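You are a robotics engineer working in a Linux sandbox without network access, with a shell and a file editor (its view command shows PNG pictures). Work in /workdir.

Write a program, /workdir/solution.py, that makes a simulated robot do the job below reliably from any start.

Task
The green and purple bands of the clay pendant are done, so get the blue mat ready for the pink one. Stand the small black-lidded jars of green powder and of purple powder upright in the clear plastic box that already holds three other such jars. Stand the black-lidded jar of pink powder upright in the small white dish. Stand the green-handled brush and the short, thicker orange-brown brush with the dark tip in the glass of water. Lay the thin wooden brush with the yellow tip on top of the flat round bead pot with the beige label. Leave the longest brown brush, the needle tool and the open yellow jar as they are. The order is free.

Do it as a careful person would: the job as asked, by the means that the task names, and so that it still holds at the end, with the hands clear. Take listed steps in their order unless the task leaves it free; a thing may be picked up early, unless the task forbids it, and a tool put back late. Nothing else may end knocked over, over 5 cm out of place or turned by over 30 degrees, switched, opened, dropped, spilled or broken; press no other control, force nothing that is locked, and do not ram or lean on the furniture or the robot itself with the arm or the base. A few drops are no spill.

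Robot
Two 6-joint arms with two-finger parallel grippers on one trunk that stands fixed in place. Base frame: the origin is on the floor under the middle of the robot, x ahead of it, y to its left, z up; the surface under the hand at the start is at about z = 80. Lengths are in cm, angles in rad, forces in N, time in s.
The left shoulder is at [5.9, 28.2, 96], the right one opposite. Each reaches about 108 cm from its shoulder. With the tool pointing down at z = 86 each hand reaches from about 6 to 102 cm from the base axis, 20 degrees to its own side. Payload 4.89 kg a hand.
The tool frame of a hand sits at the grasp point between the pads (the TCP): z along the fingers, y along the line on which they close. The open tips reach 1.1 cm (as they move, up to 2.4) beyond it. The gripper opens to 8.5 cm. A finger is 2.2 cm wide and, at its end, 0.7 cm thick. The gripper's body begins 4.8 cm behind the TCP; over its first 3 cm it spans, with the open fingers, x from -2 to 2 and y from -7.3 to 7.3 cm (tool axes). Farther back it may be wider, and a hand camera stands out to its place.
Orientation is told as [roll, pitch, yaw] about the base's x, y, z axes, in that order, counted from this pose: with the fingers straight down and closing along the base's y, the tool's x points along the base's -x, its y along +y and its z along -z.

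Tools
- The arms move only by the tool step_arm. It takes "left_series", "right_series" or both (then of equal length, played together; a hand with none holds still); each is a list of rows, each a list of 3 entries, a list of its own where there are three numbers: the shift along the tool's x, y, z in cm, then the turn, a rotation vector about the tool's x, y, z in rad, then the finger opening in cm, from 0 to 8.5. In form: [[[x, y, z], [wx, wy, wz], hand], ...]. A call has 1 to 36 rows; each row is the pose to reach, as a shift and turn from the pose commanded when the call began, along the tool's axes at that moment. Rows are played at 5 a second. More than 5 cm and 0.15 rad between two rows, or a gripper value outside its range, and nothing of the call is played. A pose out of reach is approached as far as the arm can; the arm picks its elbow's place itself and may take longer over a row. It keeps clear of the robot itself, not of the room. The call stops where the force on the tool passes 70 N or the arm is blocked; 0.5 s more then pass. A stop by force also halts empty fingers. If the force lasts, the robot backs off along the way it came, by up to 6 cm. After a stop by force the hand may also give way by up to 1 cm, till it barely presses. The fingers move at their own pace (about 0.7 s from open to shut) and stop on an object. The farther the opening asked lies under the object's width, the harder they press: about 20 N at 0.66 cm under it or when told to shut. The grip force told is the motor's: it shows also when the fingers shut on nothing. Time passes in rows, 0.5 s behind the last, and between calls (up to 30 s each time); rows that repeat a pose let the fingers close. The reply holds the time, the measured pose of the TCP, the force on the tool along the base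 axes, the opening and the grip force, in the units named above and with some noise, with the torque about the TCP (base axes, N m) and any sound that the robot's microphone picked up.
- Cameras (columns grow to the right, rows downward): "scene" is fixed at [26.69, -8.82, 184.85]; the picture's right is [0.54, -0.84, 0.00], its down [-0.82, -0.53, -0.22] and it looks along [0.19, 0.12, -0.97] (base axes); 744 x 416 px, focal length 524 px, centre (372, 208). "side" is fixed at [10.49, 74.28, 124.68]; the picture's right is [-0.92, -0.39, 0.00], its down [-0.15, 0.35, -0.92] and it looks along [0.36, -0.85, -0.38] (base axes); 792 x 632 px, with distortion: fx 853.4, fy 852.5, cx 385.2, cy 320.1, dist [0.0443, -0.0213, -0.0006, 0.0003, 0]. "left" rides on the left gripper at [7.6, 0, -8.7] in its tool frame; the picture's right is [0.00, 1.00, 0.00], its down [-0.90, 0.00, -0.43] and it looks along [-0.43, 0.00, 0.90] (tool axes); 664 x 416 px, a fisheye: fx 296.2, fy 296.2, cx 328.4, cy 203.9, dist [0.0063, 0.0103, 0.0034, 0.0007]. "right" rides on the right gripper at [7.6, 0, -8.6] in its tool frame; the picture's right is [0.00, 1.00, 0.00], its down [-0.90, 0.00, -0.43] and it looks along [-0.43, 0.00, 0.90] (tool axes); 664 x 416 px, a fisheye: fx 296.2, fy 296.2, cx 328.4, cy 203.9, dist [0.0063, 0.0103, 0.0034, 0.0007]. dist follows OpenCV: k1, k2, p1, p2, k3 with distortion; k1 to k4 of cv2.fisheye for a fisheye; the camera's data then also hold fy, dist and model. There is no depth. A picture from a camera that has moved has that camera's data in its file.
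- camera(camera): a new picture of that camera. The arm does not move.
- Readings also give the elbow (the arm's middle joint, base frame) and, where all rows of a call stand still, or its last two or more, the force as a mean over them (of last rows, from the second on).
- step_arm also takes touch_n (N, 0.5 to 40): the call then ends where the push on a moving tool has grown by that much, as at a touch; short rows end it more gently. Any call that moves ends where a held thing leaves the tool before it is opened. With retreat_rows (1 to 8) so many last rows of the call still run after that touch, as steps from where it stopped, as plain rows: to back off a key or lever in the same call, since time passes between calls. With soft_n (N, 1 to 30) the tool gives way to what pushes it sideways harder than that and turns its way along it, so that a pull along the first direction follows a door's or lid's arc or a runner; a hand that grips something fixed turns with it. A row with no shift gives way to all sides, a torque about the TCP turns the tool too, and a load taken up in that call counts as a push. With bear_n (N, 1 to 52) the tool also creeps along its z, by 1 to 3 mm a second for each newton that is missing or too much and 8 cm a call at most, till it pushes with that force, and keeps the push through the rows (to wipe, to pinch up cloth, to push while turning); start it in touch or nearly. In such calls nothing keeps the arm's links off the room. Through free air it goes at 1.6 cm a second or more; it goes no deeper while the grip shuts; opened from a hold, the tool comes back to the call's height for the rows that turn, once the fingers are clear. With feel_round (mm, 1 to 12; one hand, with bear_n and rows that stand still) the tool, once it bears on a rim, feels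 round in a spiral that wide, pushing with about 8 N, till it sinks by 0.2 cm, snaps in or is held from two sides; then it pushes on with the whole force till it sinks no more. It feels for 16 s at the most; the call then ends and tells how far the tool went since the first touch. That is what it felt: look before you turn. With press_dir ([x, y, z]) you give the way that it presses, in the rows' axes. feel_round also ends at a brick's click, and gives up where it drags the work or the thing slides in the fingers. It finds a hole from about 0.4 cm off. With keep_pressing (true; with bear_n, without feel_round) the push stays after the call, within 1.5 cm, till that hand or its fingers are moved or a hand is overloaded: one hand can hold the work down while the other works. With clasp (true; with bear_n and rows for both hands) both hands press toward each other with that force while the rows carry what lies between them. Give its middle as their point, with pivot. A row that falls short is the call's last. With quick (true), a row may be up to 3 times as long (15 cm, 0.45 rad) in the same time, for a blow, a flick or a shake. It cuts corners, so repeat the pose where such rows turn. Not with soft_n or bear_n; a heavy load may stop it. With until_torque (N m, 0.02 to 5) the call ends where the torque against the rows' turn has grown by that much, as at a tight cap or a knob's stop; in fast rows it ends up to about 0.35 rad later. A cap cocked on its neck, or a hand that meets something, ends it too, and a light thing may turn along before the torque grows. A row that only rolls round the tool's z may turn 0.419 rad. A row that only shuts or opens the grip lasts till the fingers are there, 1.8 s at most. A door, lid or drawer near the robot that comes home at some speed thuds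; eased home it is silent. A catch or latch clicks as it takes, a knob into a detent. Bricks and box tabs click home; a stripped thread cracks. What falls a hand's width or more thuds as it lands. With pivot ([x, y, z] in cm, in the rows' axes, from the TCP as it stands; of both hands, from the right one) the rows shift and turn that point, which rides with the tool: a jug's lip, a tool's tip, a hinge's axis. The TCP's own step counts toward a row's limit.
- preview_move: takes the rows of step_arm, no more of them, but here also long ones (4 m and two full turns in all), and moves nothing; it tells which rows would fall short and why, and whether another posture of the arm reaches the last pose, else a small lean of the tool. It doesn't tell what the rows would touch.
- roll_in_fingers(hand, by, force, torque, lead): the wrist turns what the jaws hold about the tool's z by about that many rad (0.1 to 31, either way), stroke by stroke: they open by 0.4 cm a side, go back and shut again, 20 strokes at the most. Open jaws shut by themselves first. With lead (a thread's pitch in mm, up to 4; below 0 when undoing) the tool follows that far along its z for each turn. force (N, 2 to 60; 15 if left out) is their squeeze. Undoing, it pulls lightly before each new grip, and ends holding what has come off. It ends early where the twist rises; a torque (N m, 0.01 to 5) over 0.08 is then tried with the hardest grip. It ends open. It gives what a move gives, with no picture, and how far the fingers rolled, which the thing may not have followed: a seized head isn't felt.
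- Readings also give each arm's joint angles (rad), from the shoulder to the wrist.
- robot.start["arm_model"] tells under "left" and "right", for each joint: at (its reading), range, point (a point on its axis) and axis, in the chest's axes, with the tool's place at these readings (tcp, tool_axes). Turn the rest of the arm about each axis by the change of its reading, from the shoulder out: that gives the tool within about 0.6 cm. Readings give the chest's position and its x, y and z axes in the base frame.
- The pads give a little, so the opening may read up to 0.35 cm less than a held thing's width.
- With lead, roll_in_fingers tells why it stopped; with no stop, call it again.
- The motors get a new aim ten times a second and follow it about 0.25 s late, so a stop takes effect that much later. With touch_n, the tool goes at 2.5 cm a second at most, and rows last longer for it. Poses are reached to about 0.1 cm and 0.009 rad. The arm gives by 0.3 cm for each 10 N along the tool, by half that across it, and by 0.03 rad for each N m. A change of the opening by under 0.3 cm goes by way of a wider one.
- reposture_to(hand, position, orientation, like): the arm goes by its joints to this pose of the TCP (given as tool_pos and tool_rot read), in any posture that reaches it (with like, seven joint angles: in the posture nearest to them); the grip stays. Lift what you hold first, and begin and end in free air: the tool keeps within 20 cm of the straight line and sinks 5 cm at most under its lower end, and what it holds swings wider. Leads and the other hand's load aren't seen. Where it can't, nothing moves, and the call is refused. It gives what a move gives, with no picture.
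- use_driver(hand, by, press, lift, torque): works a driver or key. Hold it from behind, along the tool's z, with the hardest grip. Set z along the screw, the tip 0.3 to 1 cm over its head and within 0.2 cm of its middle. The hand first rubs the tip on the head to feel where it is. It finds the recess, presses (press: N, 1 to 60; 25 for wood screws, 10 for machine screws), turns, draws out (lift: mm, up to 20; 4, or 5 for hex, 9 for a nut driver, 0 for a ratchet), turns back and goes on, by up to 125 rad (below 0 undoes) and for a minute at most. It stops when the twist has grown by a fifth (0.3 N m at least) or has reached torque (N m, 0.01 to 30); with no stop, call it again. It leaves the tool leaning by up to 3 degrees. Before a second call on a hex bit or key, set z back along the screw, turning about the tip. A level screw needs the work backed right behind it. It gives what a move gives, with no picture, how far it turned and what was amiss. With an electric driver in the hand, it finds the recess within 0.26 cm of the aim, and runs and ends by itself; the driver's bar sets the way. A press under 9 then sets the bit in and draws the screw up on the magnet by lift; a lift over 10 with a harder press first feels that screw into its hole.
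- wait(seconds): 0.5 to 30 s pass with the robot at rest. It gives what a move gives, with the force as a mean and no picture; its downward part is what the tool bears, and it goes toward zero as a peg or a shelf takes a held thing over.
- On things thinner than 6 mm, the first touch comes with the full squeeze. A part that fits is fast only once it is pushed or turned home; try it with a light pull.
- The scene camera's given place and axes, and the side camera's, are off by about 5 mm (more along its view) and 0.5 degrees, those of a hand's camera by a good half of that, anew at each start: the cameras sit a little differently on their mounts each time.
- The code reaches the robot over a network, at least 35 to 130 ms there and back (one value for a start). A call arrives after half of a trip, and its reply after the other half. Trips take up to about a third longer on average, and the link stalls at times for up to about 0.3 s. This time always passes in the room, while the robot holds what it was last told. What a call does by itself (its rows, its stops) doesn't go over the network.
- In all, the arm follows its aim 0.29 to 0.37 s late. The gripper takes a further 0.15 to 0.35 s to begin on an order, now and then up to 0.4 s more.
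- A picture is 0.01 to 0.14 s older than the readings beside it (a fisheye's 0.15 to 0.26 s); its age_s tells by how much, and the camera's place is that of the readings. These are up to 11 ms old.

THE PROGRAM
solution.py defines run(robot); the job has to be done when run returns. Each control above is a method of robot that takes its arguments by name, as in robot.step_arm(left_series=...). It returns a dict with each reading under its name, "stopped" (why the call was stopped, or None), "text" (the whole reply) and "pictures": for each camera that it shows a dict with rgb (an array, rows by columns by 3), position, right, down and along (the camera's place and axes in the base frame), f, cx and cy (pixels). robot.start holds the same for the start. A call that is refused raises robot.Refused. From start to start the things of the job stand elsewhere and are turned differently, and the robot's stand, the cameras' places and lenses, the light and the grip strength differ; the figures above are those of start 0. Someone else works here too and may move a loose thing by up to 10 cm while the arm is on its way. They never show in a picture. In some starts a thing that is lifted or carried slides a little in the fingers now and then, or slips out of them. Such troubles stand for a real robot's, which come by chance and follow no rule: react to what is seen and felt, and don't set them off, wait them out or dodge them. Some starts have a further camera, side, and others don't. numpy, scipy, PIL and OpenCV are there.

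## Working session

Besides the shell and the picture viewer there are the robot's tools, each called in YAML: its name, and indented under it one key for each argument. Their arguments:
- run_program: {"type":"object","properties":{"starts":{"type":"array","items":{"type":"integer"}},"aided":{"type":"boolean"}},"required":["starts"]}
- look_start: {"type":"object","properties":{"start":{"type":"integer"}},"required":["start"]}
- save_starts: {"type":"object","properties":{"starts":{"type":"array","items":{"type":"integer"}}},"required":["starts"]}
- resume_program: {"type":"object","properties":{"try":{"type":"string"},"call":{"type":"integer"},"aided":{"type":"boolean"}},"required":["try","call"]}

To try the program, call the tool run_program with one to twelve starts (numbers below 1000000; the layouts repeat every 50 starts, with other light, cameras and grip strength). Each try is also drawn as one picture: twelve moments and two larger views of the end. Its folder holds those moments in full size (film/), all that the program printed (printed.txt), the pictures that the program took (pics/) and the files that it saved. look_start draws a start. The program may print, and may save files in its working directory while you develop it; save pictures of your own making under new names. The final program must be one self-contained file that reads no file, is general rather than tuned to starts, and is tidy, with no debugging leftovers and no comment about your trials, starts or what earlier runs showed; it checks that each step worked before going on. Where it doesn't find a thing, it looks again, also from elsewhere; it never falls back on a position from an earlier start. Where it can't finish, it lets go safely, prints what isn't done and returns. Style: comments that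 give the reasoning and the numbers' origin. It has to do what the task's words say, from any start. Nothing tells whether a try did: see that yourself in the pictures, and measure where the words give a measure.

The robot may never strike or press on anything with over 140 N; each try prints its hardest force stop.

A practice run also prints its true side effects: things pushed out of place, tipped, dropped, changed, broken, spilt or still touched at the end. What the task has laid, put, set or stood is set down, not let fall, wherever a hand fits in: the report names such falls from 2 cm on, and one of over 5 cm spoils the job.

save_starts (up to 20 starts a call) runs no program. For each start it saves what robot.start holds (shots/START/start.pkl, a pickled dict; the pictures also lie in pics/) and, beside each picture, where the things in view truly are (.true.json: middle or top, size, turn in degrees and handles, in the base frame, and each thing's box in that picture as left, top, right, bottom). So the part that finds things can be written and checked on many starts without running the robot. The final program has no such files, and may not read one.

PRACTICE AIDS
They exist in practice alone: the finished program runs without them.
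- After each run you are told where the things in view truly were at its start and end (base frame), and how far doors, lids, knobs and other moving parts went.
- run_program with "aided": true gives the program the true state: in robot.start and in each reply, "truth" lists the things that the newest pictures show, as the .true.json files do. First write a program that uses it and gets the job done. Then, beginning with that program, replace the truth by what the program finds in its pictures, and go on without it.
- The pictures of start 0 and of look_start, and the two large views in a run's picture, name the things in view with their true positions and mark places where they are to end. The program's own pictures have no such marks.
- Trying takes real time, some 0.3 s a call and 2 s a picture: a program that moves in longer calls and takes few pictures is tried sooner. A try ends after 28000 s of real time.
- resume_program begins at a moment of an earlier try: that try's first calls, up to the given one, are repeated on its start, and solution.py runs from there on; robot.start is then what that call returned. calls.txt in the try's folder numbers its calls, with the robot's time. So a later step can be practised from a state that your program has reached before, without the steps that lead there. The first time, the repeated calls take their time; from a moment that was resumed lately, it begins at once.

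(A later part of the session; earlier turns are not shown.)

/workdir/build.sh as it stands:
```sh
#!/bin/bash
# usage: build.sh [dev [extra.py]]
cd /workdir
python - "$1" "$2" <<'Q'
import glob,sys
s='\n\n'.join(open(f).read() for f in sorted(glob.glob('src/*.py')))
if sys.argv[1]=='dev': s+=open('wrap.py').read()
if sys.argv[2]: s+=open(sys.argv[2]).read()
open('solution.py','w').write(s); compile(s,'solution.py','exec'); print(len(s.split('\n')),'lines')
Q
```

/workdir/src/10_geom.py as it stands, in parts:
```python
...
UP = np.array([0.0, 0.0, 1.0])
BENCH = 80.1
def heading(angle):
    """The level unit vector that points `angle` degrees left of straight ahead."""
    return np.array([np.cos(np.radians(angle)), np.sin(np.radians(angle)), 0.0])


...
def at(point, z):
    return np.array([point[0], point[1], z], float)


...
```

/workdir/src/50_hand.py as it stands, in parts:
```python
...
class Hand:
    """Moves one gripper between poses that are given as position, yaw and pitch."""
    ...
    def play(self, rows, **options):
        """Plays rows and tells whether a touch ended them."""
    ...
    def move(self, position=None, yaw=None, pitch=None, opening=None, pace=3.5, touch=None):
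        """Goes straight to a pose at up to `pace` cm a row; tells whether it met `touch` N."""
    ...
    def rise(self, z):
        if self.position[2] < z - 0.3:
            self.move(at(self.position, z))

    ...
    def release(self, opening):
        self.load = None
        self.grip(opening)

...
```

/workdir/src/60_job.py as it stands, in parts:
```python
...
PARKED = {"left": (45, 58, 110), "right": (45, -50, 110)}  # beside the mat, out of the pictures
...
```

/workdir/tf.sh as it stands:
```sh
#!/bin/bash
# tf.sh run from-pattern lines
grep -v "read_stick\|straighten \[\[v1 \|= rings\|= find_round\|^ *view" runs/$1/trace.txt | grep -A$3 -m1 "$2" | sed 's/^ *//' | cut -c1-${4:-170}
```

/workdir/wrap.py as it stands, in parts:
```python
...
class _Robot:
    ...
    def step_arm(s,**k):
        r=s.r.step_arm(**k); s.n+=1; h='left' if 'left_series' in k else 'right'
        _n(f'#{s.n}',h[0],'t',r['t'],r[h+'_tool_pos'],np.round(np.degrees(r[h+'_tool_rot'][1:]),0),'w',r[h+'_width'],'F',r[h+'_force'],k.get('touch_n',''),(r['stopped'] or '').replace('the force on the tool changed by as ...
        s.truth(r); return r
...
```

run_program:
  starts: [18,19,20,21,22,23,24,25,26,27,28,29]
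  aided: true

```text
start 18: the program ran to its end; ended at 449 s after 217 calls; force stops 0; side effects: none; picture: runs/012_start18/film.png
truly, at the start (base frame, cm): green mica jar middle [60.0, -8.0, 81.8], turned 35.0 degrees; clear pigment box top [68.9, -25.6, 80.1], turned -116.0 degrees; purple mica jar middle [55.3, 24.9, 81.8], turned 92.0 degrees; pink mica jar middle [60.5, 18.1, 81.8], turned 28.0 degrees; mixing dish top [46.9, 25.8, 80.5], turned 95.0 degrees; thin paint brush middle [47.4, 6.7, 80.4], turned -69.0 degrees; water cup top [44.5, -6.9, 80.6], turned -90.0 degrees; round paint brush middle [41.2, 6.5, 80.4], turned 92.0 degrees; bead pot middle [57.2, 1.6, 80.7], turned 67.0 degrees; short paint brush middle [44.2, 4.5, 80.4], turned -79.0 degrees; green mica jar lid middle [60.0, -8.0, 83.0], turned 35.0 degrees; purple mica jar lid middle [55.3, 24.9, 83.0], turned 92.0 degrees; brush water glass middle [44.5, -6.8, 83.9], turned -90.0 degrees; long paint brush middle [49.9, -10.8, 80.5], turned -7.0 degrees; glitter pot lid middle [52.9, -7.2, 80.9], turned -70.0 degrees; gold mica jar lid middle [63.8, -26.5, 83.0], turned -13.0 degrees
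truly, at the end (base frame, cm): green mica jar middle [72.2, -25.5, 81.8], turned 25.0 degrees; clear pigment box top [68.9, -25.7, 80.1], turned -116.0 degrees; purple mica jar middle [72.2, -21.2, 81.8], turned 141.0 degrees; pink mica jar middle [47.0, 25.7, 82.2], turned 28.0 degrees; mixing dish top [46.9, 25.8, 80.5], turned 95.0 degrees; thin paint brush middle [41.6, -6.3, 88.0], turned 0.0 degrees; water cup top [44.5, -6.9, 80.6], turned -90.0 degrees; round paint brush middle [57.3, 1.6, 81.8], turned 95.0 degrees; bead pot middle [57.2, 1.6, 80.7], turned 67.0 degrees; short paint brush middle [41.7, -6.9, 87.8], turned -1.0 degrees; glaze pot lid middle [58.0, -45.5, 84.3], turned 166.0 degrees; paper wipe middle [46.8, -52.8, 80.6]; clay scrap middle [54.0, -34.4, 84.6], turned 168.0 degrees; glaze pot middle [58.0, -45.5, 82.3], turned 166.0 degrees; clear plastic bag middle [53.8, -34.3, 84.5]; clay scrap middle [53.8, -34.6, 83.9], turned -124.0 degrees
Trouble: the short brush slipped out of the fingers.

start 19: the program ran to its end; ended at 419 s after 200 calls; force stops 0; side effects: none; picture: runs/012_start19/film.png
truly, at the start (base frame, cm): green mica jar middle [60.0, -8.0, 81.8], turned 35.0 degrees; clear pigment box top [68.9, -25.6, 80.1], turned -116.0 degrees; purple mica jar middle [55.3, 24.9, 81.8], turned 92.0 degrees; pink mica jar middle [60.5, 18.1, 81.8], turned 28.0 degrees; mixing dish top [45.5, 25.7, 80.5], turned 108.0 degrees; thin paint brush middle [47.4, 6.7, 80.4], turned -69.0 degrees; water cup top [44.5, -6.9, 80.7], turned -90.0 degrees; round paint brush middle [41.2, 6.5, 80.4], turned 92.0 degrees; bead pot middle [57.2, 1.6, 80.7], turned 67.0 degrees; short paint brush middle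 [44.2, 4.5, 80.4], turned -79.0 degrees; green mica jar lid middle [60.0, -8.0, 83.0], turned 35.0 degrees; long paint brush middle [49.9, -10.8, 80.5], turned -7.0 degrees; brush water glass middle [44.5, -6.8, 83.9], turned -90.0 degrees; glitter pot lid middle [52.9, -7.2, 80.9], turned -70.0 degrees; gold mica jar lid middle [63.8, -26.5, 83.0], turned -13.0 degrees; glitter pot middle [52.9, -7.2, 80.6], turned -70.0 degrees
truly, at the end (base frame, cm): green mica jar middle [72.2, -25.9, 81.8], turned 23.0 degrees; clear pigment box top [68.9, -25.6, 80.1], turned -116.0 degrees; purple mica jar middle [72.1, -21.7, 81.8], turned 141.0 degrees; pink mica jar middle [45.6, 25.8, 82.2], turned 28.0 degrees; mixing dish top [45.5, 25.7, 80.5], turned 108.0 degrees; thin paint brush middle [41.6, -7.7, 88.0], turned 2.0 degrees; water cup top [44.5, -6.9, 80.6], turned -90.0 degrees; round paint brush middle [57.1, 1.6, 81.8], turned 95.0 degrees; bead pot middle [57.2, 1.6, 80.7], turned 67.0 degrees; short paint brush middle [41.7, -7.0, 87.8], turned 1.0 degrees; glaze pot lid middle [58.0, -45.5, 84.3], turned 166.0 degrees; paper wipe middle [46.8, -52.8, 80.6]; clay scrap middle [54.0, -34.4, 84.6], turned 168.0 degrees; glaze pot middle [58.0, -45.5, 82.3], turned 166.0 degrees; clear plastic bag middle [53.8, -34.3, 84.5]; clay scrap middle [53.8, -34.6, 83.9], turned -124.0 degrees

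start 20: the program ran to its end; ended at 427 s after 201 calls; force stops 0; side effects: none; picture: runs/012_start20/film.png
truly, at the start (base frame, cm): green mica jar middle [55.0, -8.0, 81.8], turned 35.0 degrees; clear pigment box top [63.9, -25.6, 80.1], turned -116.0 degrees; purple mica jar middle [50.3, 24.9, 81.8], turned 92.0 degrees; pink mica jar middle [55.5, 18.1, 81.8], turned 28.0 degrees; mixing dish top [40.8, 25.1, 80.5], turned 87.0 degrees; thin paint brush middle [42.4, 6.7, 80.4], turned -69.0 degrees; water cup top [39.5, -6.9, 80.6], turned -90.0 degrees; round paint brush middle [36.2, 6.5, 80.4], turned 92.0 degrees; bead pot middle [52.2, 1.6, 80.7], turned 67.0 degrees; short paint brush middle [39.2, 4.5, 80.4], turned -79.0 degrees; gold mica jar lid middle [58.8, -26.5, 83.0], turned -13.0 degrees; clay scrap middle [49.0, -34.4, 84.6], turned 168.0 degrees; clear plastic bag middle [48.8, -34.3, 84.5]; clay scrap middle [48.8, -34.6, 83.9], turned -124.0 degrees; gold mica jar middle [58.8, -26.5, 81.8], turned -13.0 degrees; silver mica jar middle [61.9, -23.3, 81.9], turned 163.0 degrees
truly, at the end (base frame, cm): green mica jar middle [67.0, -25.5, 81.8], turned 26.0 degrees; clear pigment box top [63.9, -25.6, 80.1], turned -116.0 degrees; purple mica jar middle [66.4, -21.2, 81.8], turned 157.0 degrees; pink mica jar middle [40.9, 25.1, 82.2], turned 28.0 degrees; mixing dish top [40.8, 25.1, 80.5], turned 87.0 degrees; thin paint brush middle [36.6, -7.6, 88.0], turned 2.0 degrees; water cup top [39.5, -6.9, 80.6], turned -90.0 degrees; round paint brush middle [52.3, 1.7, 81.8], turned 95.0 degrees; bead pot middle [52.2, 1.6, 80.7], turned 67.0 degrees; short paint brush middle [36.7, -6.9, 87.8],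 turned -1.0 degrees; glaze pot lid middle [53.0, -45.5, 84.3], turned 166.0 degrees; glaze pot middle [53.0, -45.5, 82.3], turned 166.0 degrees; paper wipe middle [41.8, -52.8, 80.6]; clay scrap middle [49.0, -34.4, 84.6], turned 168.0 degrees; clear plastic bag middle [48.8, -34.3, 84.5]; clay scrap middle [48.8, -34.6, 83.9], turned -124.0 degrees

start 21: the program ran to its end; ended at 427 s after 200 calls; force stops 0; side effects: none; picture: runs/012_start21/film.png
truly, at the start (base frame, cm): green mica jar middle [65.0, -8.0, 81.8], turned 35.0 degrees; clear pigment box top [73.9, -25.7, 80.1], turned -116.0 degrees; purple mica jar middle [60.3, 24.9, 81.8], turned 92.0 degrees; pink mica jar middle [65.5, 18.1, 81.8], turned 28.0 degrees; mixing dish top [52.8, 26.3, 80.5], turned 1.0 degrees; thin paint brush middle [52.4, 6.7, 80.4], turned -69.0 degrees; water cup top [49.5, -6.9, 80.6], turned -90.0 degrees; round paint brush middle [46.2, 6.5, 80.4], turned 92.0 degrees; bead pot middle [62.2, 1.6, 80.7], turned 67.0 degrees; short paint brush middle [49.2, 4.5, 80.4], turned -79.0 degrees; purple mica jar lid middle [60.3, 24.9, 83.0], turned 92.0 degrees; mixing dish middle [52.8, 26.3, 81.5], turned 1.0 degrees; green mica jar lid middle [65.0, -8.0, 83.0], turned 35.0 degrees; brush water glass middle [49.5, -6.8, 83.9], turned -90.0 degrees; glitter pot lid middle [57.9, -7.2, 80.9], turned -70.0 degrees; long paint brush middle [54.9, -10.8, 80.5], turned -7.0 degrees
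truly, at the end (base frame, cm): green mica jar middle [77.0, -25.8, 81.8], turned 25.0 degrees; clear pigment box top [73.9, -25.6, 80.1], turned -116.0 degrees; purple mica jar middle [76.6, -21.5, 81.8], turned 141.0 degrees; pink mica jar middle [52.6, 26.3, 82.2], turned 28.0 degrees; mixing dish top [52.8, 26.3, 80.5], turned 1.0 degrees; thin paint brush middle [46.6, -6.3, 88.0], turned 1.0 degrees; water cup top [49.5, -6.9, 80.6], turned -90.0 degrees; round paint brush middle [62.2, 1.5, 81.8], turned 95.0 degrees; bead pot middle [62.2, 1.6, 80.7], turned 67.0 degrees; short paint brush middle [46.7, -6.9, 87.8], turned 1.0 degrees; paper wipe middle [51.8, -52.8, 80.6]; glaze pot lid middle [63.0, -45.5, 84.3], turned 166.0 degrees; clay scrap middle [59.0, -34.4, 84.6], turned 168.0 degrees; round clay blank middle [51.8, -64.2, 80.7], turned -90.0 degrees; clear plastic bag middle [58.8, -34.3, 84.5]; clay scrap middle [58.8, -34.6, 83.9], turned -124.0 degrees

start 22: the program ran to its end; ended at 426 s after 200 calls; force stops 0; side effects: none; picture: runs/012_start22/film.png
truly, at the start (base frame, cm): green mica jar middle [65.0, -13.0, 81.8], turned 35.0 degrees; clear pigment box top [73.9, -30.7, 80.1], turned -116.0 degrees; purple mica jar middle [60.3, 19.9, 81.8], turned 92.0 degrees; pink mica jar middle [65.5, 13.1, 81.8], turned 28.0 degrees; mixing dish top [52.4, 20.6, 80.5], turned 96.0 degrees; thin paint brush middle [52.4, 1.7, 80.4], turned -69.0 degrees; water cup top [49.5, -11.9, 80.6], turned -90.0 degrees; round paint brush middle [46.2, 1.5, 80.4], turned 92.0 degrees; bead pot middle [62.2, -3.4, 80.7], turned 67.0 degrees; short paint brush middle [49.2, -0.5, 80.4], turned -79.0 degrees; green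 mica jar lid middle [65.0, -13.0, 83.0], turned 35.0 degrees; brush water glass middle [49.5, -11.8, 83.9], turned -90.0 degrees; glitter pot lid middle [57.9, -12.2, 80.9], turned -70.0 degrees; long paint brush middle [54.9, -15.8, 80.5], turned -7.0 degrees; purple mica jar lid middle [60.3, 19.9, 83.0], turned 92.0 degrees; glitter pot middle [57.9, -12.2, 80.6], turned -70.0 degrees
truly, at the end (base frame, cm): green mica jar middle [77.3, -30.9, 81.8], turned 25.0 degrees; clear pigment box top [73.9, -30.7, 80.1], turned -116.0 degrees; purple mica jar middle [77.5, -26.8, 81.8], turned 156.0 degrees; pink mica jar middle [52.4, 20.5, 82.2], turned 27.0 degrees; mixing dish top [52.4, 20.6, 80.5], turned 96.0 degrees; thin paint brush middle [46.6, -12.4, 88.0], turned 0.0 degrees; water cup top [49.5, -11.9, 80.6], turned -90.0 degrees; round paint brush middle [62.3, -3.6, 81.8], turned 95.0 degrees; bead pot middle [62.2, -3.4, 80.7], turned 67.0 degrees; short paint brush middle [46.7, -11.6, 87.8], turned -1.0 degrees; clay scrap middle [59.0, -39.4, 84.6], turned 168.0 degrees; paper wipe middle [51.8, -57.8, 80.6]; glaze pot lid middle [63.0, -50.5, 84.3], turned 166.0 degrees; clear plastic bag middle [58.8, -39.3, 84.5]; clay scrap middle [58.8, -39.6, 83.9], turned -124.0 degrees; clay scrap middle [59.2, -39.3, 83.2], turned -170.0 degrees

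start 23: the program ran to its end; ended at 467 s after 221 calls; force stops 0; side effects: none; picture: runs/012_start23/film.png
truly, at the start (base frame, cm): green mica jar middle [55.0, -8.0, 81.8], turned 35.0 degrees; clear pigment box top [63.9, -25.6, 80.1], turned -116.0 degrees; purple mica jar middle [50.3, 24.9, 81.8], turned 92.0 degrees; pink mica jar middle [55.5, 18.1, 81.8], turned 28.0 degrees; mixing dish top [38.6, 25.7, 80.5], turned -103.0 degrees; thin paint brush middle [42.4, 6.7, 80.4], turned -69.0 degrees; water cup top [39.5, -6.9, 80.7], turned -90.0 degrees; round paint brush middle [36.2, 6.5, 80.4], turned 92.0 degrees; bead pot middle [52.2, 1.6, 80.7], turned 67.0 degrees; short paint brush middle [39.2, 4.5, 80.4], turned -79.0 degrees; gold mica jar lid middle [58.8, -26.5, 83.0], turned -13.0 degrees; silver mica jar lid middle [62.3, -22.1, 81.9], turned 163.0 degrees; silver mica jar middle [61.9, -23.3, 81.9], turned 163.0 degrees; gold mica jar middle [58.8, -26.5, 81.8], turned -13.0 degrees; copper mica jar lid middle [62.7, -26.5, 81.9], turned -155.0 degrees; green mica jar lid middle [55.0, -8.0, 83.0], turned 35.0 degrees
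truly, at the end (base frame, cm): green mica jar middle [67.1, -25.8, 81.8], turned 25.0 degrees; clear pigment box top [63.9, -25.6, 80.1], turned -116.0 degrees; purple mica jar middle [67.0, -21.5, 81.8], turned 142.0 degrees; pink mica jar middle [38.5, 25.7, 82.2], turned 28.0 degrees; mixing dish top [38.6, 25.7, 80.5], turned -103.0 degrees; thin paint brush middle [36.6, -7.5, 88.0], turned 1.0 degrees; water cup top [39.5, -6.9, 80.6], turned -90.0 degrees; round paint brush middle [52.4, 1.4, 81.8], turned 95.0 degrees; bead pot middle [52.2, 1.6, 80.7], turned 67.0 degrees; short paint brush middle [36.7, -6.8, 87.8], turned 1.0 degrees; glaze pot lid middle [53.0, -45.5, 84.3], turned 166.0 degrees; glaze pot middle [53.0, -45.5, 82.3], turned 166.0 degrees; paper wipe middle [41.8, -52.8, 80.6]; clay scrap middle [49.0, -34.4, 84.6], turned 168.0 degrees; clear plastic bag middle [48.8, -34.3, 84.5]; clay scrap middle [48.8, -34.6, 83.9], turned -124.0 degrees
Trouble: the yellow-tipped brush slipped out of the fingers.

start 24: the program ran to its end; ended at 687 s after 335 calls; force stops 0; side effects: none; picture: runs/012_start24/film.png
truly, at the start (base frame, cm): green mica jar middle [65.0, -3.0, 81.8], turned 35.0 degrees; clear pigment box top [73.9, -20.7, 80.1], turned -116.0 degrees; purple mica jar middle [60.3, 29.9, 81.8], turned 92.0 degrees; pink mica jar middle [65.5, 23.1, 81.8], turned 28.0 degrees; mixing dish top [51.2, 31.1, 80.5], turned -100.0 degrees; thin paint brush middle [52.4, 11.7, 80.4], turned -69.0 degrees; water cup top [49.5, -1.9, 80.7], turned -90.0 degrees; round paint brush middle [46.2, 11.5, 80.4], turned 92.0 degrees; bead pot middle [62.2, 6.6, 80.7], turned 67.0 degrees; short paint brush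 middle [49.2, 9.5, 80.4], turned -79.0 degrees; purple mica jar lid middle [60.3, 29.9, 83.0], turned 92.0 degrees; gold mica jar lid middle [68.8, -21.5, 83.0], turned -13.0 degrees; clay scrap middle [59.0, -29.4, 84.6], turned 168.0 degrees; clear plastic bag middle [58.8, -29.3, 84.5]; pink mica jar lid middle [65.5, 23.1, 83.0], turned 28.0 degrees; silver mica jar middle [71.9, -18.3, 81.9], turned 163.0 degrees
truly, at the end (base frame, cm): green mica jar middle [77.0, -20.9, 81.8], turned 25.0 degrees; clear pigment box top [73.9, -20.7, 80.1], turned -116.0 degrees; purple mica jar middle [60.3, 29.9, 81.8], turned 92.0 degrees; pink mica jar middle [51.2, 31.1, 82.2], turned 28.0 degrees; mixing dish top [51.2, 31.1, 80.5], turned -100.0 degrees; thin paint brush middle [46.6, -2.6, 88.0], turned 0.0 degrees; water cup top [49.5, -1.9, 80.6], turned -90.0 degrees; round paint brush middle [62.2, 6.7, 81.8], turned 95.0 degrees; bead pot middle [62.2, 6.6, 80.7], turned 67.0 degrees; short paint brush middle [46.7, -1.9, 87.8], turned -1.0 degrees; paper wipe middle [51.8, -47.8, 80.6]; round clay blank middle [51.8, -59.2, 80.7], turned -90.0 degrees; glaze pot lid middle [63.0, -40.5, 84.3], turned 166.0 degrees; baking tile middle [55.0, -62.5, 80.3], turned -87.0 degrees; glaze pot middle [63.0, -40.5, 82.3], turned 166.0 degrees; oval clay ornament middle [57.8, -65.5, 80.7], turned -80.0 degrees
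Trouble: the arm did not get there.
Trouble: the arm did not get there.
Trouble: the arm did not get there.
Trouble: the arm did not get there.
Trouble: the arm did not get there.
Trouble: the arm did not get there.
Trouble: the arm did not get there.
Trouble: the arm did not get there.
Trouble: the arm did not get there.
Trouble: the arm did not get there.
Trouble: the arm did not get there.
Trouble: the arm did not get there.
Trouble: the arm did not get there.
Trouble: the arm did not get there.
Trouble: the arm did not get there.
Not done: the purple jar is not at the box.

start 25: the program ran to its end; ended at 455 s after 221 calls; force stops 0; side effects: none; picture: runs/012_start25/film.png
truly, at the start (base frame, cm): green mica jar middle [55.0, -2.9, 81.8], turned 35.0 degrees; clear pigment box top [63.9, -20.6, 80.1], turned -116.0 degrees; purple mica jar middle [50.3, 29.9, 81.8], turned 92.0 degrees; pink mica jar middle [55.5, 23.1, 81.8], turned 28.0 degrees; mixing dish top [40.9, 30.1, 80.5], turned -2.0 degrees; thin paint brush middle [42.4, 11.7, 80.4], turned -69.0 degrees; water cup top [39.5, -1.9, 80.6], turned -90.0 degrees; round paint brush middle [36.2, 11.5, 80.4], turned 92.0 degrees; bead pot middle [52.2, 6.6, 80.7], turned 67.0 degrees; short paint brush middle [39.2, 9.5, 80.4], turned -79.0 degrees; purple mica jar lid middle [50.3, 29.9, 83.0], turned 92.0 degrees; pink mica jar lid middle [55.5, 23.1, 83.0], turned 28.0 degrees; mixing dish middle [40.9, 30.1, 81.5], turned -2.0 degrees; green mica jar lid middle [55.0, -2.9, 83.0], turned 35.0 degrees; oval clay pendant middle [45.0, 22.3, 80.3], turned -60.0 degrees; gold mica jar lid middle [58.8, -21.5, 83.0], turned -13.0 degrees
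truly, at the end (base frame, cm): green mica jar middle [67.3, -21.0, 81.8], turned 25.0 degrees; clear pigment box top [63.9, -20.6, 80.1], turned -116.0 degrees; purple mica jar middle [67.3, -16.7, 81.8], turned 142.0 degrees; pink mica jar middle [40.7, 30.3, 82.2], turned 28.0 degrees; mixing dish top [40.9, 30.1, 80.5], turned -2.0 degrees; thin paint brush middle [36.6, -2.6, 88.0], turned 2.0 degrees; water cup top [39.5, -1.9, 80.6], turned -90.0 degrees; round paint brush middle [52.2, 6.6, 81.8], turned 95.0 degrees; bead pot middle [52.2, 6.6, 80.7], turned 67.0 degrees; short paint brush middle [36.7, -1.9, 87.8], turned -1.0 degrees; glaze pot lid middle [53.0, -40.5, 84.3], turned 166.0 degrees; paper wipe middle [41.8, -47.8, 80.6]; glaze pot middle [53.0, -40.5, 82.3], turned 166.0 degrees; round clay blank middle [41.8, -59.2, 80.7], turned -90.0 degrees; baking tile middle [45.0, -62.5, 80.3], turned -87.0 degrees; clay scrap middle [49.0, -29.4, 84.6], turned 168.0 degrees
Trouble: the yellow-tipped brush slipped out of the fingers.

start 26: the program ran to its end; ended at 411 s after 199 calls; force stops 0; side effects: none; picture: runs/012_start26/film.png
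truly, at the start (base frame, cm): green mica jar middle [55.0, -3.0, 81.8], turned 35.0 degrees; clear pigment box top [63.9, -20.6, 80.1], turned -116.0 degrees; purple mica jar middle [50.3, 29.9, 81.8], turned 92.0 degrees; pink mica jar middle [55.5, 23.1, 81.8], turned 28.0 degrees; mixing dish top [41.1, 30.5, 80.5], turned -90.0 degrees; thin paint brush middle [42.4, 11.7, 80.4], turned -69.0 degrees; water cup top [39.5, -1.9, 80.6], turned -90.0 degrees; round paint brush middle [36.2, 11.5, 80.4], turned 92.0 degrees; bead pot middle [52.2, 6.6, 80.7], turned 67.0 degrees; short paint brush middle [39.2, 9.5, 80.4], turned -79.0 degrees; gold mica jar lid middle [58.8, -21.5, 83.0], turned -13.0 degrees; green mica jar lid middle [55.0, -3.0, 83.0], turned 35.0 degrees; silver mica jar lid middle [62.3, -17.1, 81.9], turned 163.0 degrees; silver mica jar middle [61.9, -18.3, 81.9], turned 163.0 degrees; gold mica jar middle [58.8, -21.5, 81.8], turned -13.0 degrees; copper mica jar lid middle [62.7, -21.5, 81.9], turned -155.0 degrees
truly, at the end (base frame, cm): green mica jar middle [66.9, -20.7, 81.8], turned 25.0 degrees; clear pigment box top [63.9, -20.6, 80.1], turned -116.0 degrees; purple mica jar middle [66.7, -16.2, 81.8], turned 142.0 degrees; pink mica jar middle [40.9, 30.6, 82.2], turned 28.0 degrees; mixing dish top [41.1, 30.5, 80.5], turned -90.0 degrees; thin paint brush middle [36.6, -1.3, 88.0], turned 1.0 degrees; water cup top [39.5, -1.9, 80.6], turned -90.0 degrees; round paint brush middle [52.1, 6.7, 81.8], turned 95.0 degrees; bead pot middle [52.2, 6.6, 80.7], turned 67.0 degrees; short paint brush middle [36.7, -2.0, 87.8], turned 1.0 degrees; glaze pot lid middle [53.0, -40.5, 84.3], turned 166.0 degrees; paper wipe middle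 [41.8, -47.8, 80.6]; glaze pot middle [53.0, -40.5, 82.3], turned 166.0 degrees; round clay blank middle [41.8, -59.2, 80.7], turned -90.0 degrees; baking tile middle [45.0, -62.5, 80.3], turned -87.0 degrees; clay scrap middle [49.0, -29.4, 84.6], turned 168.0 degrees

start 27: the program ran to its end; ended at 421 s after 201 calls; force stops 0; side effects: none; picture: runs/012_start27/film.png
truly, at the start (base frame, cm): green mica jar middle [65.0, -8.0, 81.8], turned 35.0 degrees; clear pigment box top [73.9, -25.7, 80.1], turned -116.0 degrees; purple mica jar middle [60.3, 24.9, 81.8], turned 92.0 degrees; pink mica jar middle [65.5, 18.1, 81.8], turned 28.0 degrees; mixing dish top [49.6, 25.9, 80.5], turned 110.0 degrees; thin paint brush middle [52.4, 6.7, 80.4], turned -69.0 degrees; water cup top [49.5, -6.9, 80.7], turned -90.0 degrees; round paint brush middle [46.2, 6.5, 80.4], turned 92.0 degrees; bead pot middle [62.2, 1.6, 80.7], turned 67.0 degrees; short paint brush middle [49.2, 4.5, 80.4], turned -79.0 degrees; brush water glass middle [49.5, -6.8, 83.9], turned -90.0 degrees; long paint brush middle [54.9, -10.8, 80.5], turned -7.0 degrees; purple mica jar lid middle [60.3, 24.9, 83.0], turned 92.0 degrees; glitter pot lid middle [57.9, -7.2, 80.9], turned -70.0 degrees; green mica jar lid middle [65.0, -8.0, 83.0], turned 35.0 degrees; glitter pot middle [57.9, -7.2, 80.6], turned -70.0 degrees
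truly, at the end (base frame, cm): green mica jar middle [76.8, -25.8, 81.8], turned 25.0 degrees; clear pigment box top [73.9, -25.6, 80.1], turned -116.0 degrees; purple mica jar middle [76.6, -21.3, 81.8], turned 142.0 degrees; pink mica jar middle [49.5, 26.0, 82.2], turned 28.0 degrees; mixing dish top [49.6, 25.9, 80.5], turned 110.0 degrees; thin paint brush middle [46.6, -7.3, 88.0], turned -2.0 degrees; water cup top [49.5, -6.9, 80.6], turned -90.0 degrees; round paint brush middle [62.2, 1.5, 81.8], turned 95.0 degrees; bead pot middle [62.2, 1.6, 80.7], turned 67.0 degrees; short paint brush middle [46.7, -6.7, 87.8], turned -1.0 degrees; paper wipe middle [51.8, -52.8, 80.6]; glaze pot lid middle [63.0, -45.5, 84.3], turned 166.0 degrees; clay scrap middle [59.0, -34.4, 84.6], turned 168.0 degrees; round clay blank middle [51.8, -64.2, 80.7], turned -90.0 degrees; clear plastic bag middle [58.8, -34.3, 84.5]; clay scrap middle [58.8, -34.6, 83.9], turned -124.0 degrees

start 28: the program ran to its end; ended at 412 s after 200 calls; force stops 0; side effects: none; picture: runs/012_start28/film.png
truly, at the start (base frame, cm): green mica jar middle [65.0, -8.0, 81.8], turned 35.0 degrees; clear pigment box top [73.9, -25.7, 80.1], turned -116.0 degrees; purple mica jar middle [60.3, 24.9, 81.8], turned 92.0 degrees; pink mica jar middle [65.5, 18.1, 81.8], turned 28.0 degrees; mixing dish top [51.4, 25.6, 80.5], turned 178.0 degrees; thin paint brush middle [52.4, 6.7, 80.4], turned -69.0 degrees; water cup top [49.5, -6.9, 80.6], turned -90.0 degrees; round paint brush middle [46.2, 6.5, 80.4], turned 92.0 degrees; bead pot middle [62.2, 1.6, 80.7], turned 67.0 degrees; short paint brush middle [49.2, 4.5, 80.4], turned -79.0 degrees; purple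 mica jar lid middle [60.3, 24.9, 83.0], turned 92.0 degrees; mixing dish middle [51.4, 25.6, 81.5], turned 178.0 degrees; pink mica jar lid middle [65.5, 18.1, 83.0], turned 28.0 degrees; oval clay pendant middle [55.0, 17.3, 80.3], turned -60.0 degrees; paper scrap middle [53.7, 16.5, 80.3]; brush water glass middle [49.5, -6.8, 83.9], turned -90.0 degrees
truly, at the end (base frame, cm): green mica jar middle [77.2, -25.8, 81.8], turned 25.0 degrees; clear pigment box top [73.9, -25.7, 80.1], turned -116.0 degrees; purple mica jar middle [76.7, -21.2, 81.8], turned 141.0 degrees; pink mica jar middle [51.4, 25.7, 82.2], turned 28.0 degrees; mixing dish top [51.4, 25.6, 80.5], turned 178.0 degrees; thin paint brush middle [46.6, -7.5, 88.0], turned 1.0 degrees; water cup top [49.5, -6.9, 80.6], turned -90.0 degrees; round paint brush middle [62.2, 1.4, 81.8], turned 95.0 degrees; bead pot middle [62.2, 1.6, 80.7], turned 67.0 degrees; short paint brush middle [46.7, -6.8, 87.8], turned -1.0 degrees; paper wipe middle [51.8, -52.8, 80.6]; glaze pot lid middle [63.0, -45.5, 84.3], turned 166.0 degrees; clay scrap middle [59.0, -34.4, 84.6], turned 168.0 degrees; clear plastic bag middle [58.8, -34.3, 84.5]; clay scrap middle [58.8, -34.6, 83.9], turned -124.0 degrees; round clay blank middle [51.8, -64.2, 80.7], turned -90.0 degrees

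start 29: the program ran to its end; ended at 486 s after 234 calls; force stops 0; side effects: none; picture: runs/012_start29/film.png
truly, at the start (base frame, cm): green mica jar middle [60.0, -8.0, 81.8], turned 35.0 degrees; clear pigment box top [68.9, -25.6, 80.1], turned -116.0 degrees; purple mica jar middle [55.3, 24.9, 81.8], turned 92.0 degrees; pink mica jar middle [60.5, 18.1, 81.8], turned 28.0 degrees; mixing dish top [44.9, 25.4, 80.5], turned -80.0 degrees; thin paint brush middle [47.4, 6.7, 80.4], turned -69.0 degrees; water cup top [44.5, -6.9, 80.7], turned -90.0 degrees; round paint brush middle [41.2, 6.5, 80.4], turned 92.0 degrees; bead pot middle [57.2, 1.6, 80.7], turned 67.0 degrees; short paint brush middle [44.2, 4.5, 80.4], turned -79.0 degrees; gold mica jar lid middle [63.8, -26.5, 83.0], turned -13.0 degrees; green mica jar lid middle [60.0, -8.0, 83.0], turned 35.0 degrees; clay scrap middle [54.0, -34.4, 84.6], turned 168.0 degrees; clear plastic bag middle [53.8, -34.3, 84.5]; clay scrap middle [53.8, -34.6, 83.9], turned -124.0 degrees; silver mica jar lid middle [67.3, -22.1, 81.9], turned 163.0 degrees
truly, at the end (base frame, cm): green mica jar middle [72.0, -25.9, 81.8], turned 24.0 degrees; clear pigment box top [68.9, -25.7, 80.1], turned -116.0 degrees; purple mica jar middle [71.4, -21.4, 81.8], turned 142.0 degrees; pink mica jar middle [44.8, 25.4, 82.2], turned 28.0 degrees; mixing dish top [44.9, 25.4, 80.5], turned -80.0 degrees; thin paint brush middle [41.5, -7.5, 88.0], turned -3.0 degrees; water cup top [44.5, -6.9, 80.6], turned -90.0 degrees; round paint brush middle [57.2, 1.8, 81.8], turned 95.0 degrees; bead pot middle [57.2, 1.6, 80.7], turned 67.0 degrees; short paint brush middle [41.7, -6.7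, 87.8], turned 0.0 degrees; glaze pot lid middle [58.0, -45.5, 84.3], turned 166.0 degrees; paper wipe middle [46.8, -52.8, 80.6]; clay scrap middle [54.0, -34.4, 84.6], turned 168.0 degrees; glaze pot middle [58.0, -45.5, 82.3], turned 166.0 degrees; clear plastic bag middle [53.8, -34.3, 84.5]; clay scrap middle [53.8, -34.6, 83.9], turned -124.0 degrees
Trouble: the yellow-tipped brush is no longer where it was.
Trouble: the yellow-tipped brush is no longer where it was.
```

```bash
cd /workdir; ./tf.sh 012_start24 "> take_jar \[ purple" 3; grep -B2 "did not get" runs/012_start24/trace.txt | grep "#" | sed 's/^ *//' | head -3; for r in 18 23 25; do echo == $r; grep -m1 -B7 -A1 "slipped" runs/012_start$r/trace.txt | sed 's/^ *//' | cut -c1-160; done; echo == 29;  grep -B5 -m2 "! take_brush" runs/012_start29/trace.txt | sed 's/^ *//' | cut -c1-330
```

```text
> take_jar [ purple jar]
#42 r t 105.2 [60.8, 28.33, 96.26] [-0.  3.] w 5.54 F [-0.4, -0.1, -0.6]   
! take_jar OutOfReach('the arm did not get there')
> let_go []
#42 r t 105.2 [60.8, 28.33, 96.26] [-0.  3.] w 5.54 F [-0.4, -0.1, -0.6]   
#49 r t 116.7 [60.17, 29.32, 95.95] [-2. -9.] w 5.54 F [0.2, -0.4, 0.0]   
#56 r t 128.3 [60.14, 29.59, 96.07] [-2. 12.] w 5.54 F [-0.5, 0.3, 0.0]   
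== 18
= grip_point [ v25 Stick(c=[44.3   4.02 80.4 ] tip=[46.   -4.71 80.4 ] yaw=-79.0 el=0 ) 11.50] -> 11.50 (0.0s)
#86 r t 185.8 [43.73, 6.56, 86.93] [  0. -79.] w 1.86 F [-0.3, 0.7, 0.7]   
#87 r t 188.3 [43.84, 6.58, 83.06] [  0. -79.] w 1.86 F [-0.6, 0.1, 0.6] 5  
#88 r t 189.8 [43.84, 6.71, 82.53] [  0. -79.] w 1.86 F [-0.1, 0.0, 1.0] 4  5 : TOUCH 
#89 r t 191.9 [43.74, 6.68, 82.55] [  0. -79.] w 0.6 F [0.3, 1.2, -0.6]   
#90 r t 193.4 [43.46, 8.72, 83.11] [  0. -79.] w 0.0 F [-0.3, 0.3, 6.0]   
TRUTH short paint brush [43.9  6.5 80.4] yaw -79.0 tilt 12
! take_brush Trouble('the short brush slipped out of the fingers')
> let_go []
== 23
#153 r t 332.1 [36.37, 5.24, 82.52] [ 0. 93.] w 1.78 F [-0.2, -0.9, 0.3] 4  5 : TOUCH 
#154 r t 334.9 [36.28, 5.25, 82.54] [ 0. 93.] w 0.53 F [-0.1, -0.9, -0.4]   
#155 r t 336.1 [36.29, 5.34, 82.83] [ 0. 93.] w 0.53 F [0.3, -0.5, 0.2]   
TRUTH round paint brush [36.2  6.6 80.7] yaw 93.0 tilt 0
> onto_pot [ yellow-tipped brush False]
#156 r t 338.4 [36.29, 5.35, 99.46] [ 0. 93.] w 0.01 F [-0.4, -0.6, 0.5]   8 : the held thing left the tool 
TRUTH round paint brush [36.2  6.3 80.4] yaw 93.0 tilt 0
! onto_pot Trouble('the yellow-tipped brush slipped out of the fingers')
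> let_go []
== 25
#153 r t 323.7 [36.25, 10.21, 82.53] [-0. 92.] w 1.84 F [0.1, 0.7, 0.1] 4  6 : TOUCH 
#154 r t 325.9 [36.28, 10.22, 82.55] [ 0. 92.] w 0.54 F [0.5, -0.5, -0.2]   
#155 r t 327.1 [36.33, 10.32, 82.83] [-0. 92.] w 0.54 F [0.4, 0.1, 0.5]   
TRUTH round paint brush [36.3 11.6 80.7] yaw 92.0 tilt 1
> onto_pot [ yellow-tipped brush False]
#156 r t 329.6 [36.18, 10.32, 100.67] [-0. 92.] w 0.0 F [1.0, 0.0, 0.2]   8 : the held thing left the tool 
TRUTH round paint brush [36.3 11.3 80.4] yaw 92.0 tilt 0
! onto_pot Trouble('the yellow-tipped brush slipped out of the fingers')
> let_go []
== 29
#150 r t 328.9 [41.16, 6.56, 90.59] [ 0. 92.] w 4.99 F [0.6, 0.4, -0.3]   
view 44 right
= straighten [[v44] [41.14  6.52 80.4 ] [-0.05  1.    0.  ] [-1.   -0.05  0.  ] .. 1.00 8] -> [0.94 [41.14  6.52 80.4 ] [-0.05  1.    0.  ]] (0.0s)
= read_stick [[v44] [41.14  6.52 80.4 ] [-0.05  1.    0.  ]] -> [long brush 0.67 Stick(c=[41.31  2.83 80.4 ] tip=[ 41.94 -11.06  80.4 ] yaw=-87.4 el=0 )] (0.1s)
= find_brush_again [[v44] yellow-tipped brush Stick(c=[41.14  6.52 80.4 ] tip=[40.69 16.51 80.4 ] yaw=92.6 el=-0 )] -> None (0.1s)
! take_brush Trouble('the yellow-tipped brush is no longer where it was')
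--
#167 r t 359.4 [41.05, 6.57, 90.63] [-0. 93.] w 4.99 F [0.3, -0.2, -0.2]   
view 51 right
= straighten [[v51] [41.19  6.56 80.4 ] [-0.05  1.    0.  ] [-1.   -0.05  0.  ] .. 1.00 8] -> [0.94 [41.19  6.56 80.4 ] [-0.04  1.    0.  ]] (0.0s)
= read_stick [[v51] [41.19  6.56 80.4 ] [-0.04  1.    0.  ]] -> [long brush 0.64 Stick(c=[41.33  2.96 80.4 ] tip=[ 41.86 -10.93  80.4 ] yaw=-87.8 el=0 )] (0.1s)
= find_brush_again [[v51] yellow-tipped brush Stick(c=[41.19  6.56 80.4 ] tip=[40.73 16.55 80.4 ] yaw=92.6 el=-0 )] -> None (0.1s)
! take_brush Trouble('the yellow-tipped brush is no longer where it was')
```

```bash
cd /workdir && grep -h "sound\|thud" runs/011*/trace.txt runs/012*/trace.txt runs/008*/trace.txt | sed 's/^ *//' | cut -c1-200 | head -5; for r in 008_start3 008_start7; do grep -m1 -B4 "slipped" runs/$r/trace.txt | sed 's/^ *//' | cut -c1-130; done; for r in 008_start3 008_start7 012_start18 012_start23 012_start25; do grep TOUCH runs/$r/trace.txt | awk '{printf "%s ", $7}'; echo; done; cp solution.py /tmp/sol_dev.py; cat > solution.py <<'P'
import numpy as np
def run(robot):
    def show(r):
        t=[t for t in r.get('truth') or [] if t['name']=='round paint brush']
        print(r['t'],r['right_tool_pos'],r['right_width'],r['right_grasp_force'],t and (t[0]['centre'],t[0]['tilt']),r['stopped'],[l for l in r['text'].split('\n') if 'ound' in l and 'brush' not in l])
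    show(robot.start)
    for i in range(9):
        show(robot.step_arm(right_series=[[[0,0,-2],[0,0,0],0.0]]*2))
P
```

```text
#150 r t 309.4 [49.72, 25.78, 93.2] [0. 0.] w 5.12 F [-0.1, -0.7, 0.1]   heard: thud
#261 r t 525.3 [46.01, -2.41, 99.95] [  0. -12.] w 1.99 F [-0.3, -1.0, 0.4]   heard: thud
#114 r t 243.7 [48.51, 25.44, 93.03] [-0.  0.] w 5.07 F [-0.2, -0.2, 0.1]   heard: thud
#168 r t 344.1 [44.08, 2.19, 95.8] [  0. -45.] w 2.08 F [-0.2, -0.2, -0.2]   heard: thud
#226 r t 463.1 [45.81, -4.3, 100.17] [  0. -21.] w 1.97 F [-0.5, -0.3, -0.3]   heard: thud
> into_glass [ green brush]
= glass_pose [ [44.41 -6.71 87.7 ]] -> [-10 [45.48 -8.12 80.8 ]] (0.1s)
#118 r t 260.6 [46.99, 7.28, 99.83] [ -0. -69.] w 0.0 F [0.6, -0.9, -0.6]   8 : the held thing left the tool 
TRUTH thin paint brush [47.4  6.4 80.4] yaw -69.0 tilt 0
! into_glass Trouble('it slipped out of the fingers')
> into_glass [ green brush]
= glass_pose [ [ 39.43 -11.75  87.7 ]] -> [0 [ 40.73 -10.55  80.8 ]] (0.1s)
#117 r t 251.8 [41.52, 3.76, 99.62] [  0. -69.] w 0.0 F [0.2, 0.6, 0.2]   8 : the held thing left the tool 
TRUTH thin paint brush [42.1  2.2 80.4] yaw -69.0 tilt 0
! into_glass Trouble('it slipped out of the fingers')
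84.79] 84.65] 85.09] 82.51] 91.72] 82.53] 82.53] 91.12] 82.52] 83.99] 
84.59] 84.71] 85.1] 82.53] 91.42] 82.53] 82.53] 92.06] 82.55] 83.97] 
84.58] 84.7] 85.1] 82.53] 82.55] 91.9] 82.54] 90.7] 82.53] 83.97] 
84.7] 84.69] 85.03] 82.54] 91.46] 82.55] 90.85] 82.52] 82.53] 84.0] 
84.54] 84.64] 84.96] 82.55] 91.73] 82.52] 90.67] 82.53] 82.55] 83.98] 
```

resume_program:
  try: "012_start23"
  call: 155
  aided: true

```text
start 23: the program ran to its end; ended at 344 s after 9 calls; force stops 0; side effects: brush used is still touched; picture: runs/013_start23/film.png
truly, at the start (base frame, cm): green mica jar middle [55.0, -8.0, 81.8], turned 35.0 degrees; clear pigment box top [63.9, -25.6, 80.1], turned -116.0 degrees; purple mica jar middle [50.3, 24.9, 81.8], turned 92.0 degrees; pink mica jar middle [55.5, 18.1, 81.8], turned 28.0 degrees; mixing dish top [38.6, 25.7, 80.5], turned -103.0 degrees; thin paint brush middle [42.4, 6.7, 80.4], turned -69.0 degrees; water cup top [39.5, -6.9, 80.7], turned -90.0 degrees; round paint brush middle [36.2, 6.5, 80.4], turned 92.0 degrees; bead pot middle [52.2, 1.6, 80.7], turned 67.0 degrees; short paint brush middle [39.2, 4.5, 80.4], turned -79.0 degrees; gold mica jar lid middle [58.8, -26.5, 83.0], turned -13.0 degrees; silver mica jar lid middle [62.3, -22.1, 81.9], turned 163.0 degrees; silver mica jar middle [61.9, -23.3, 81.9], turned 163.0 degrees; gold mica jar middle [58.8, -26.5, 81.8], turned -13.0 degrees; copper mica jar lid middle [62.7, -26.5, 81.9], turned -155.0 degrees; green mica jar lid middle [55.0, -8.0, 83.0], turned 35.0 degrees
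truly, at the end (base frame, cm): green mica jar middle [67.1, -25.8, 81.8], turned 25.0 degrees; clear pigment box top [63.9, -25.6, 80.1], turned -116.0 degrees; purple mica jar middle [67.0, -21.5, 81.8], turned 142.0 degrees; pink mica jar middle [38.6, 25.7, 82.2], turned 28.0 degrees; mixing dish top [38.6, 25.7, 80.5], turned -103.0 degrees; thin paint brush middle [36.6, -7.5, 88.0], turned 3.0 degrees; water cup top [39.5, -6.9, 80.6], turned -90.0 degrees; round paint brush middle [36.3, 6.6, 98.7], turned 93.0 degrees; bead pot middle [52.2, 1.6, 80.7], turned 67.0 degrees; short paint brush middle [36.7, -6.7, 87.8], turned -1.0 degrees; brush water glass middle [39.5, -6.9, 83.9], turned -90.0 degrees; yellow mica jar middle [46.1, 5.5, 81.8], turned 161.0 degrees; yellow mica jar lid middle [48.7, 8.0, 80.8], turned -90.0 degrees; silicone mat middle [48.5, 7.3, 80.1], turned -90.0 degrees; paper scrap middle [43.7, 16.5, 80.3]; oval clay pendant middle [45.0, 17.3, 80.3], turned -60.0 degrees
333.5 [36.29, 5.36, 82.77] 0.52 31.1 ([36.2, 6.6, 80.6], 1) None []
334.6 [36.3, 5.36, 84.81] 0.52 31.3 ([36.2, 6.6, 82.7], 1) None []
335.9 [36.29, 5.29, 86.87] 0.52 32.0 ([36.2, 6.5, 84.7], 1) None []
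337.1 [36.19, 5.34, 88.82] 0.52 32.2 ([36.1, 6.6, 86.6], 1) None []
338.2 [36.31, 5.32, 90.81] 0.52 31.5 ([36.2, 6.6, 88.7], 1) None []
339.6 [36.3, 5.34, 92.84] 0.52 31.3 ([36.2, 6.6, 90.7], 1) None []
340.8 [36.32, 5.41, 94.84] 0.52 31.5 ([36.3, 6.7, 92.7], 1) None []
342.0 [36.28, 5.34, 96.79] 0.52 31.1 ([36.2, 6.6, 94.6], 1) None []
343.2 [36.38, 5.4, 98.81] 0.52 31.3 ([36.3, 6.6, 96.7], 1) None []
344.4 [36.36, 5.39, 100.83] 0.52 31.5 ([36.3, 6.6, 98.7], 1) None []
```

```bash
cd /workdir && ./build.sh >/dev/null && cat >> solution.py <<'P'

def run(robot):
    T={}
    class R:
        start=robot.start; Refused=robot.Refused
        def step_arm(s,**k):
            r=robot.step_arm(**k)
            for t in r.get('truth') or []:
                if 'centre' in t: T[t['name']]=t
            s.last=r
            return r
    r=R(); hand=Hand(r,'right'); ob=Hand(r,'left'); ob.move(PARKED['left'],0,0)
    x=[t for t in robot.start['truth'] if t['name']=='round paint brush'][0]['centre']
    hand.move(at(x,BENCH+16),0,0); rs=np.random.default_rng(1); res={}
    for i in range(72):
        name=['round paint brush','thin paint brush'][i//36]; mode=i%2
        t=T[name]; yaw=t['yaw']+rs.normal(0,0.7); c=np.array(t['centre'])+heading(yaw+90)*rs.normal(0,0.1)-heading(yaw)*(1.2 if i<36 else -1.0)
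        try:
            if i%36==0: hand.rise(BENCH+16); hand.move(at(c,BENCH+16),yaw,opening=1.8)
            hand.move(at(c,83.1),yaw,opening=1.8)
            hand.move(at(c,82.0),pace=0.3,touch=4); z=hand.position[2]
            hand.opening=0.0; hand.play([[[0,0,0.2*mode],[0,0,0],0.0]]*4); f=r.last['right_force'][2]
            hand.load='green brush'; p=hand.position.copy()
            hand.move(p+12*UP); w=hand.width
            hand.move(p+0.1*UP); hand.release(1.8); res.setdefault((name[:5],mode),[]).append('.')
            if i%36<2: print(name,mode,z,p[2],f,w)
        except Trouble as e:
            print(i,name,mode,e,hand.position,T[name]['centre']); res.setdefault((name[:5],mode),[]).append('X'); hand.release(1.8)
    for k,v in res.items(): print(k,''.join(v))
    hand.rise(BENCH+16)
P
```

```text
(no output)
```

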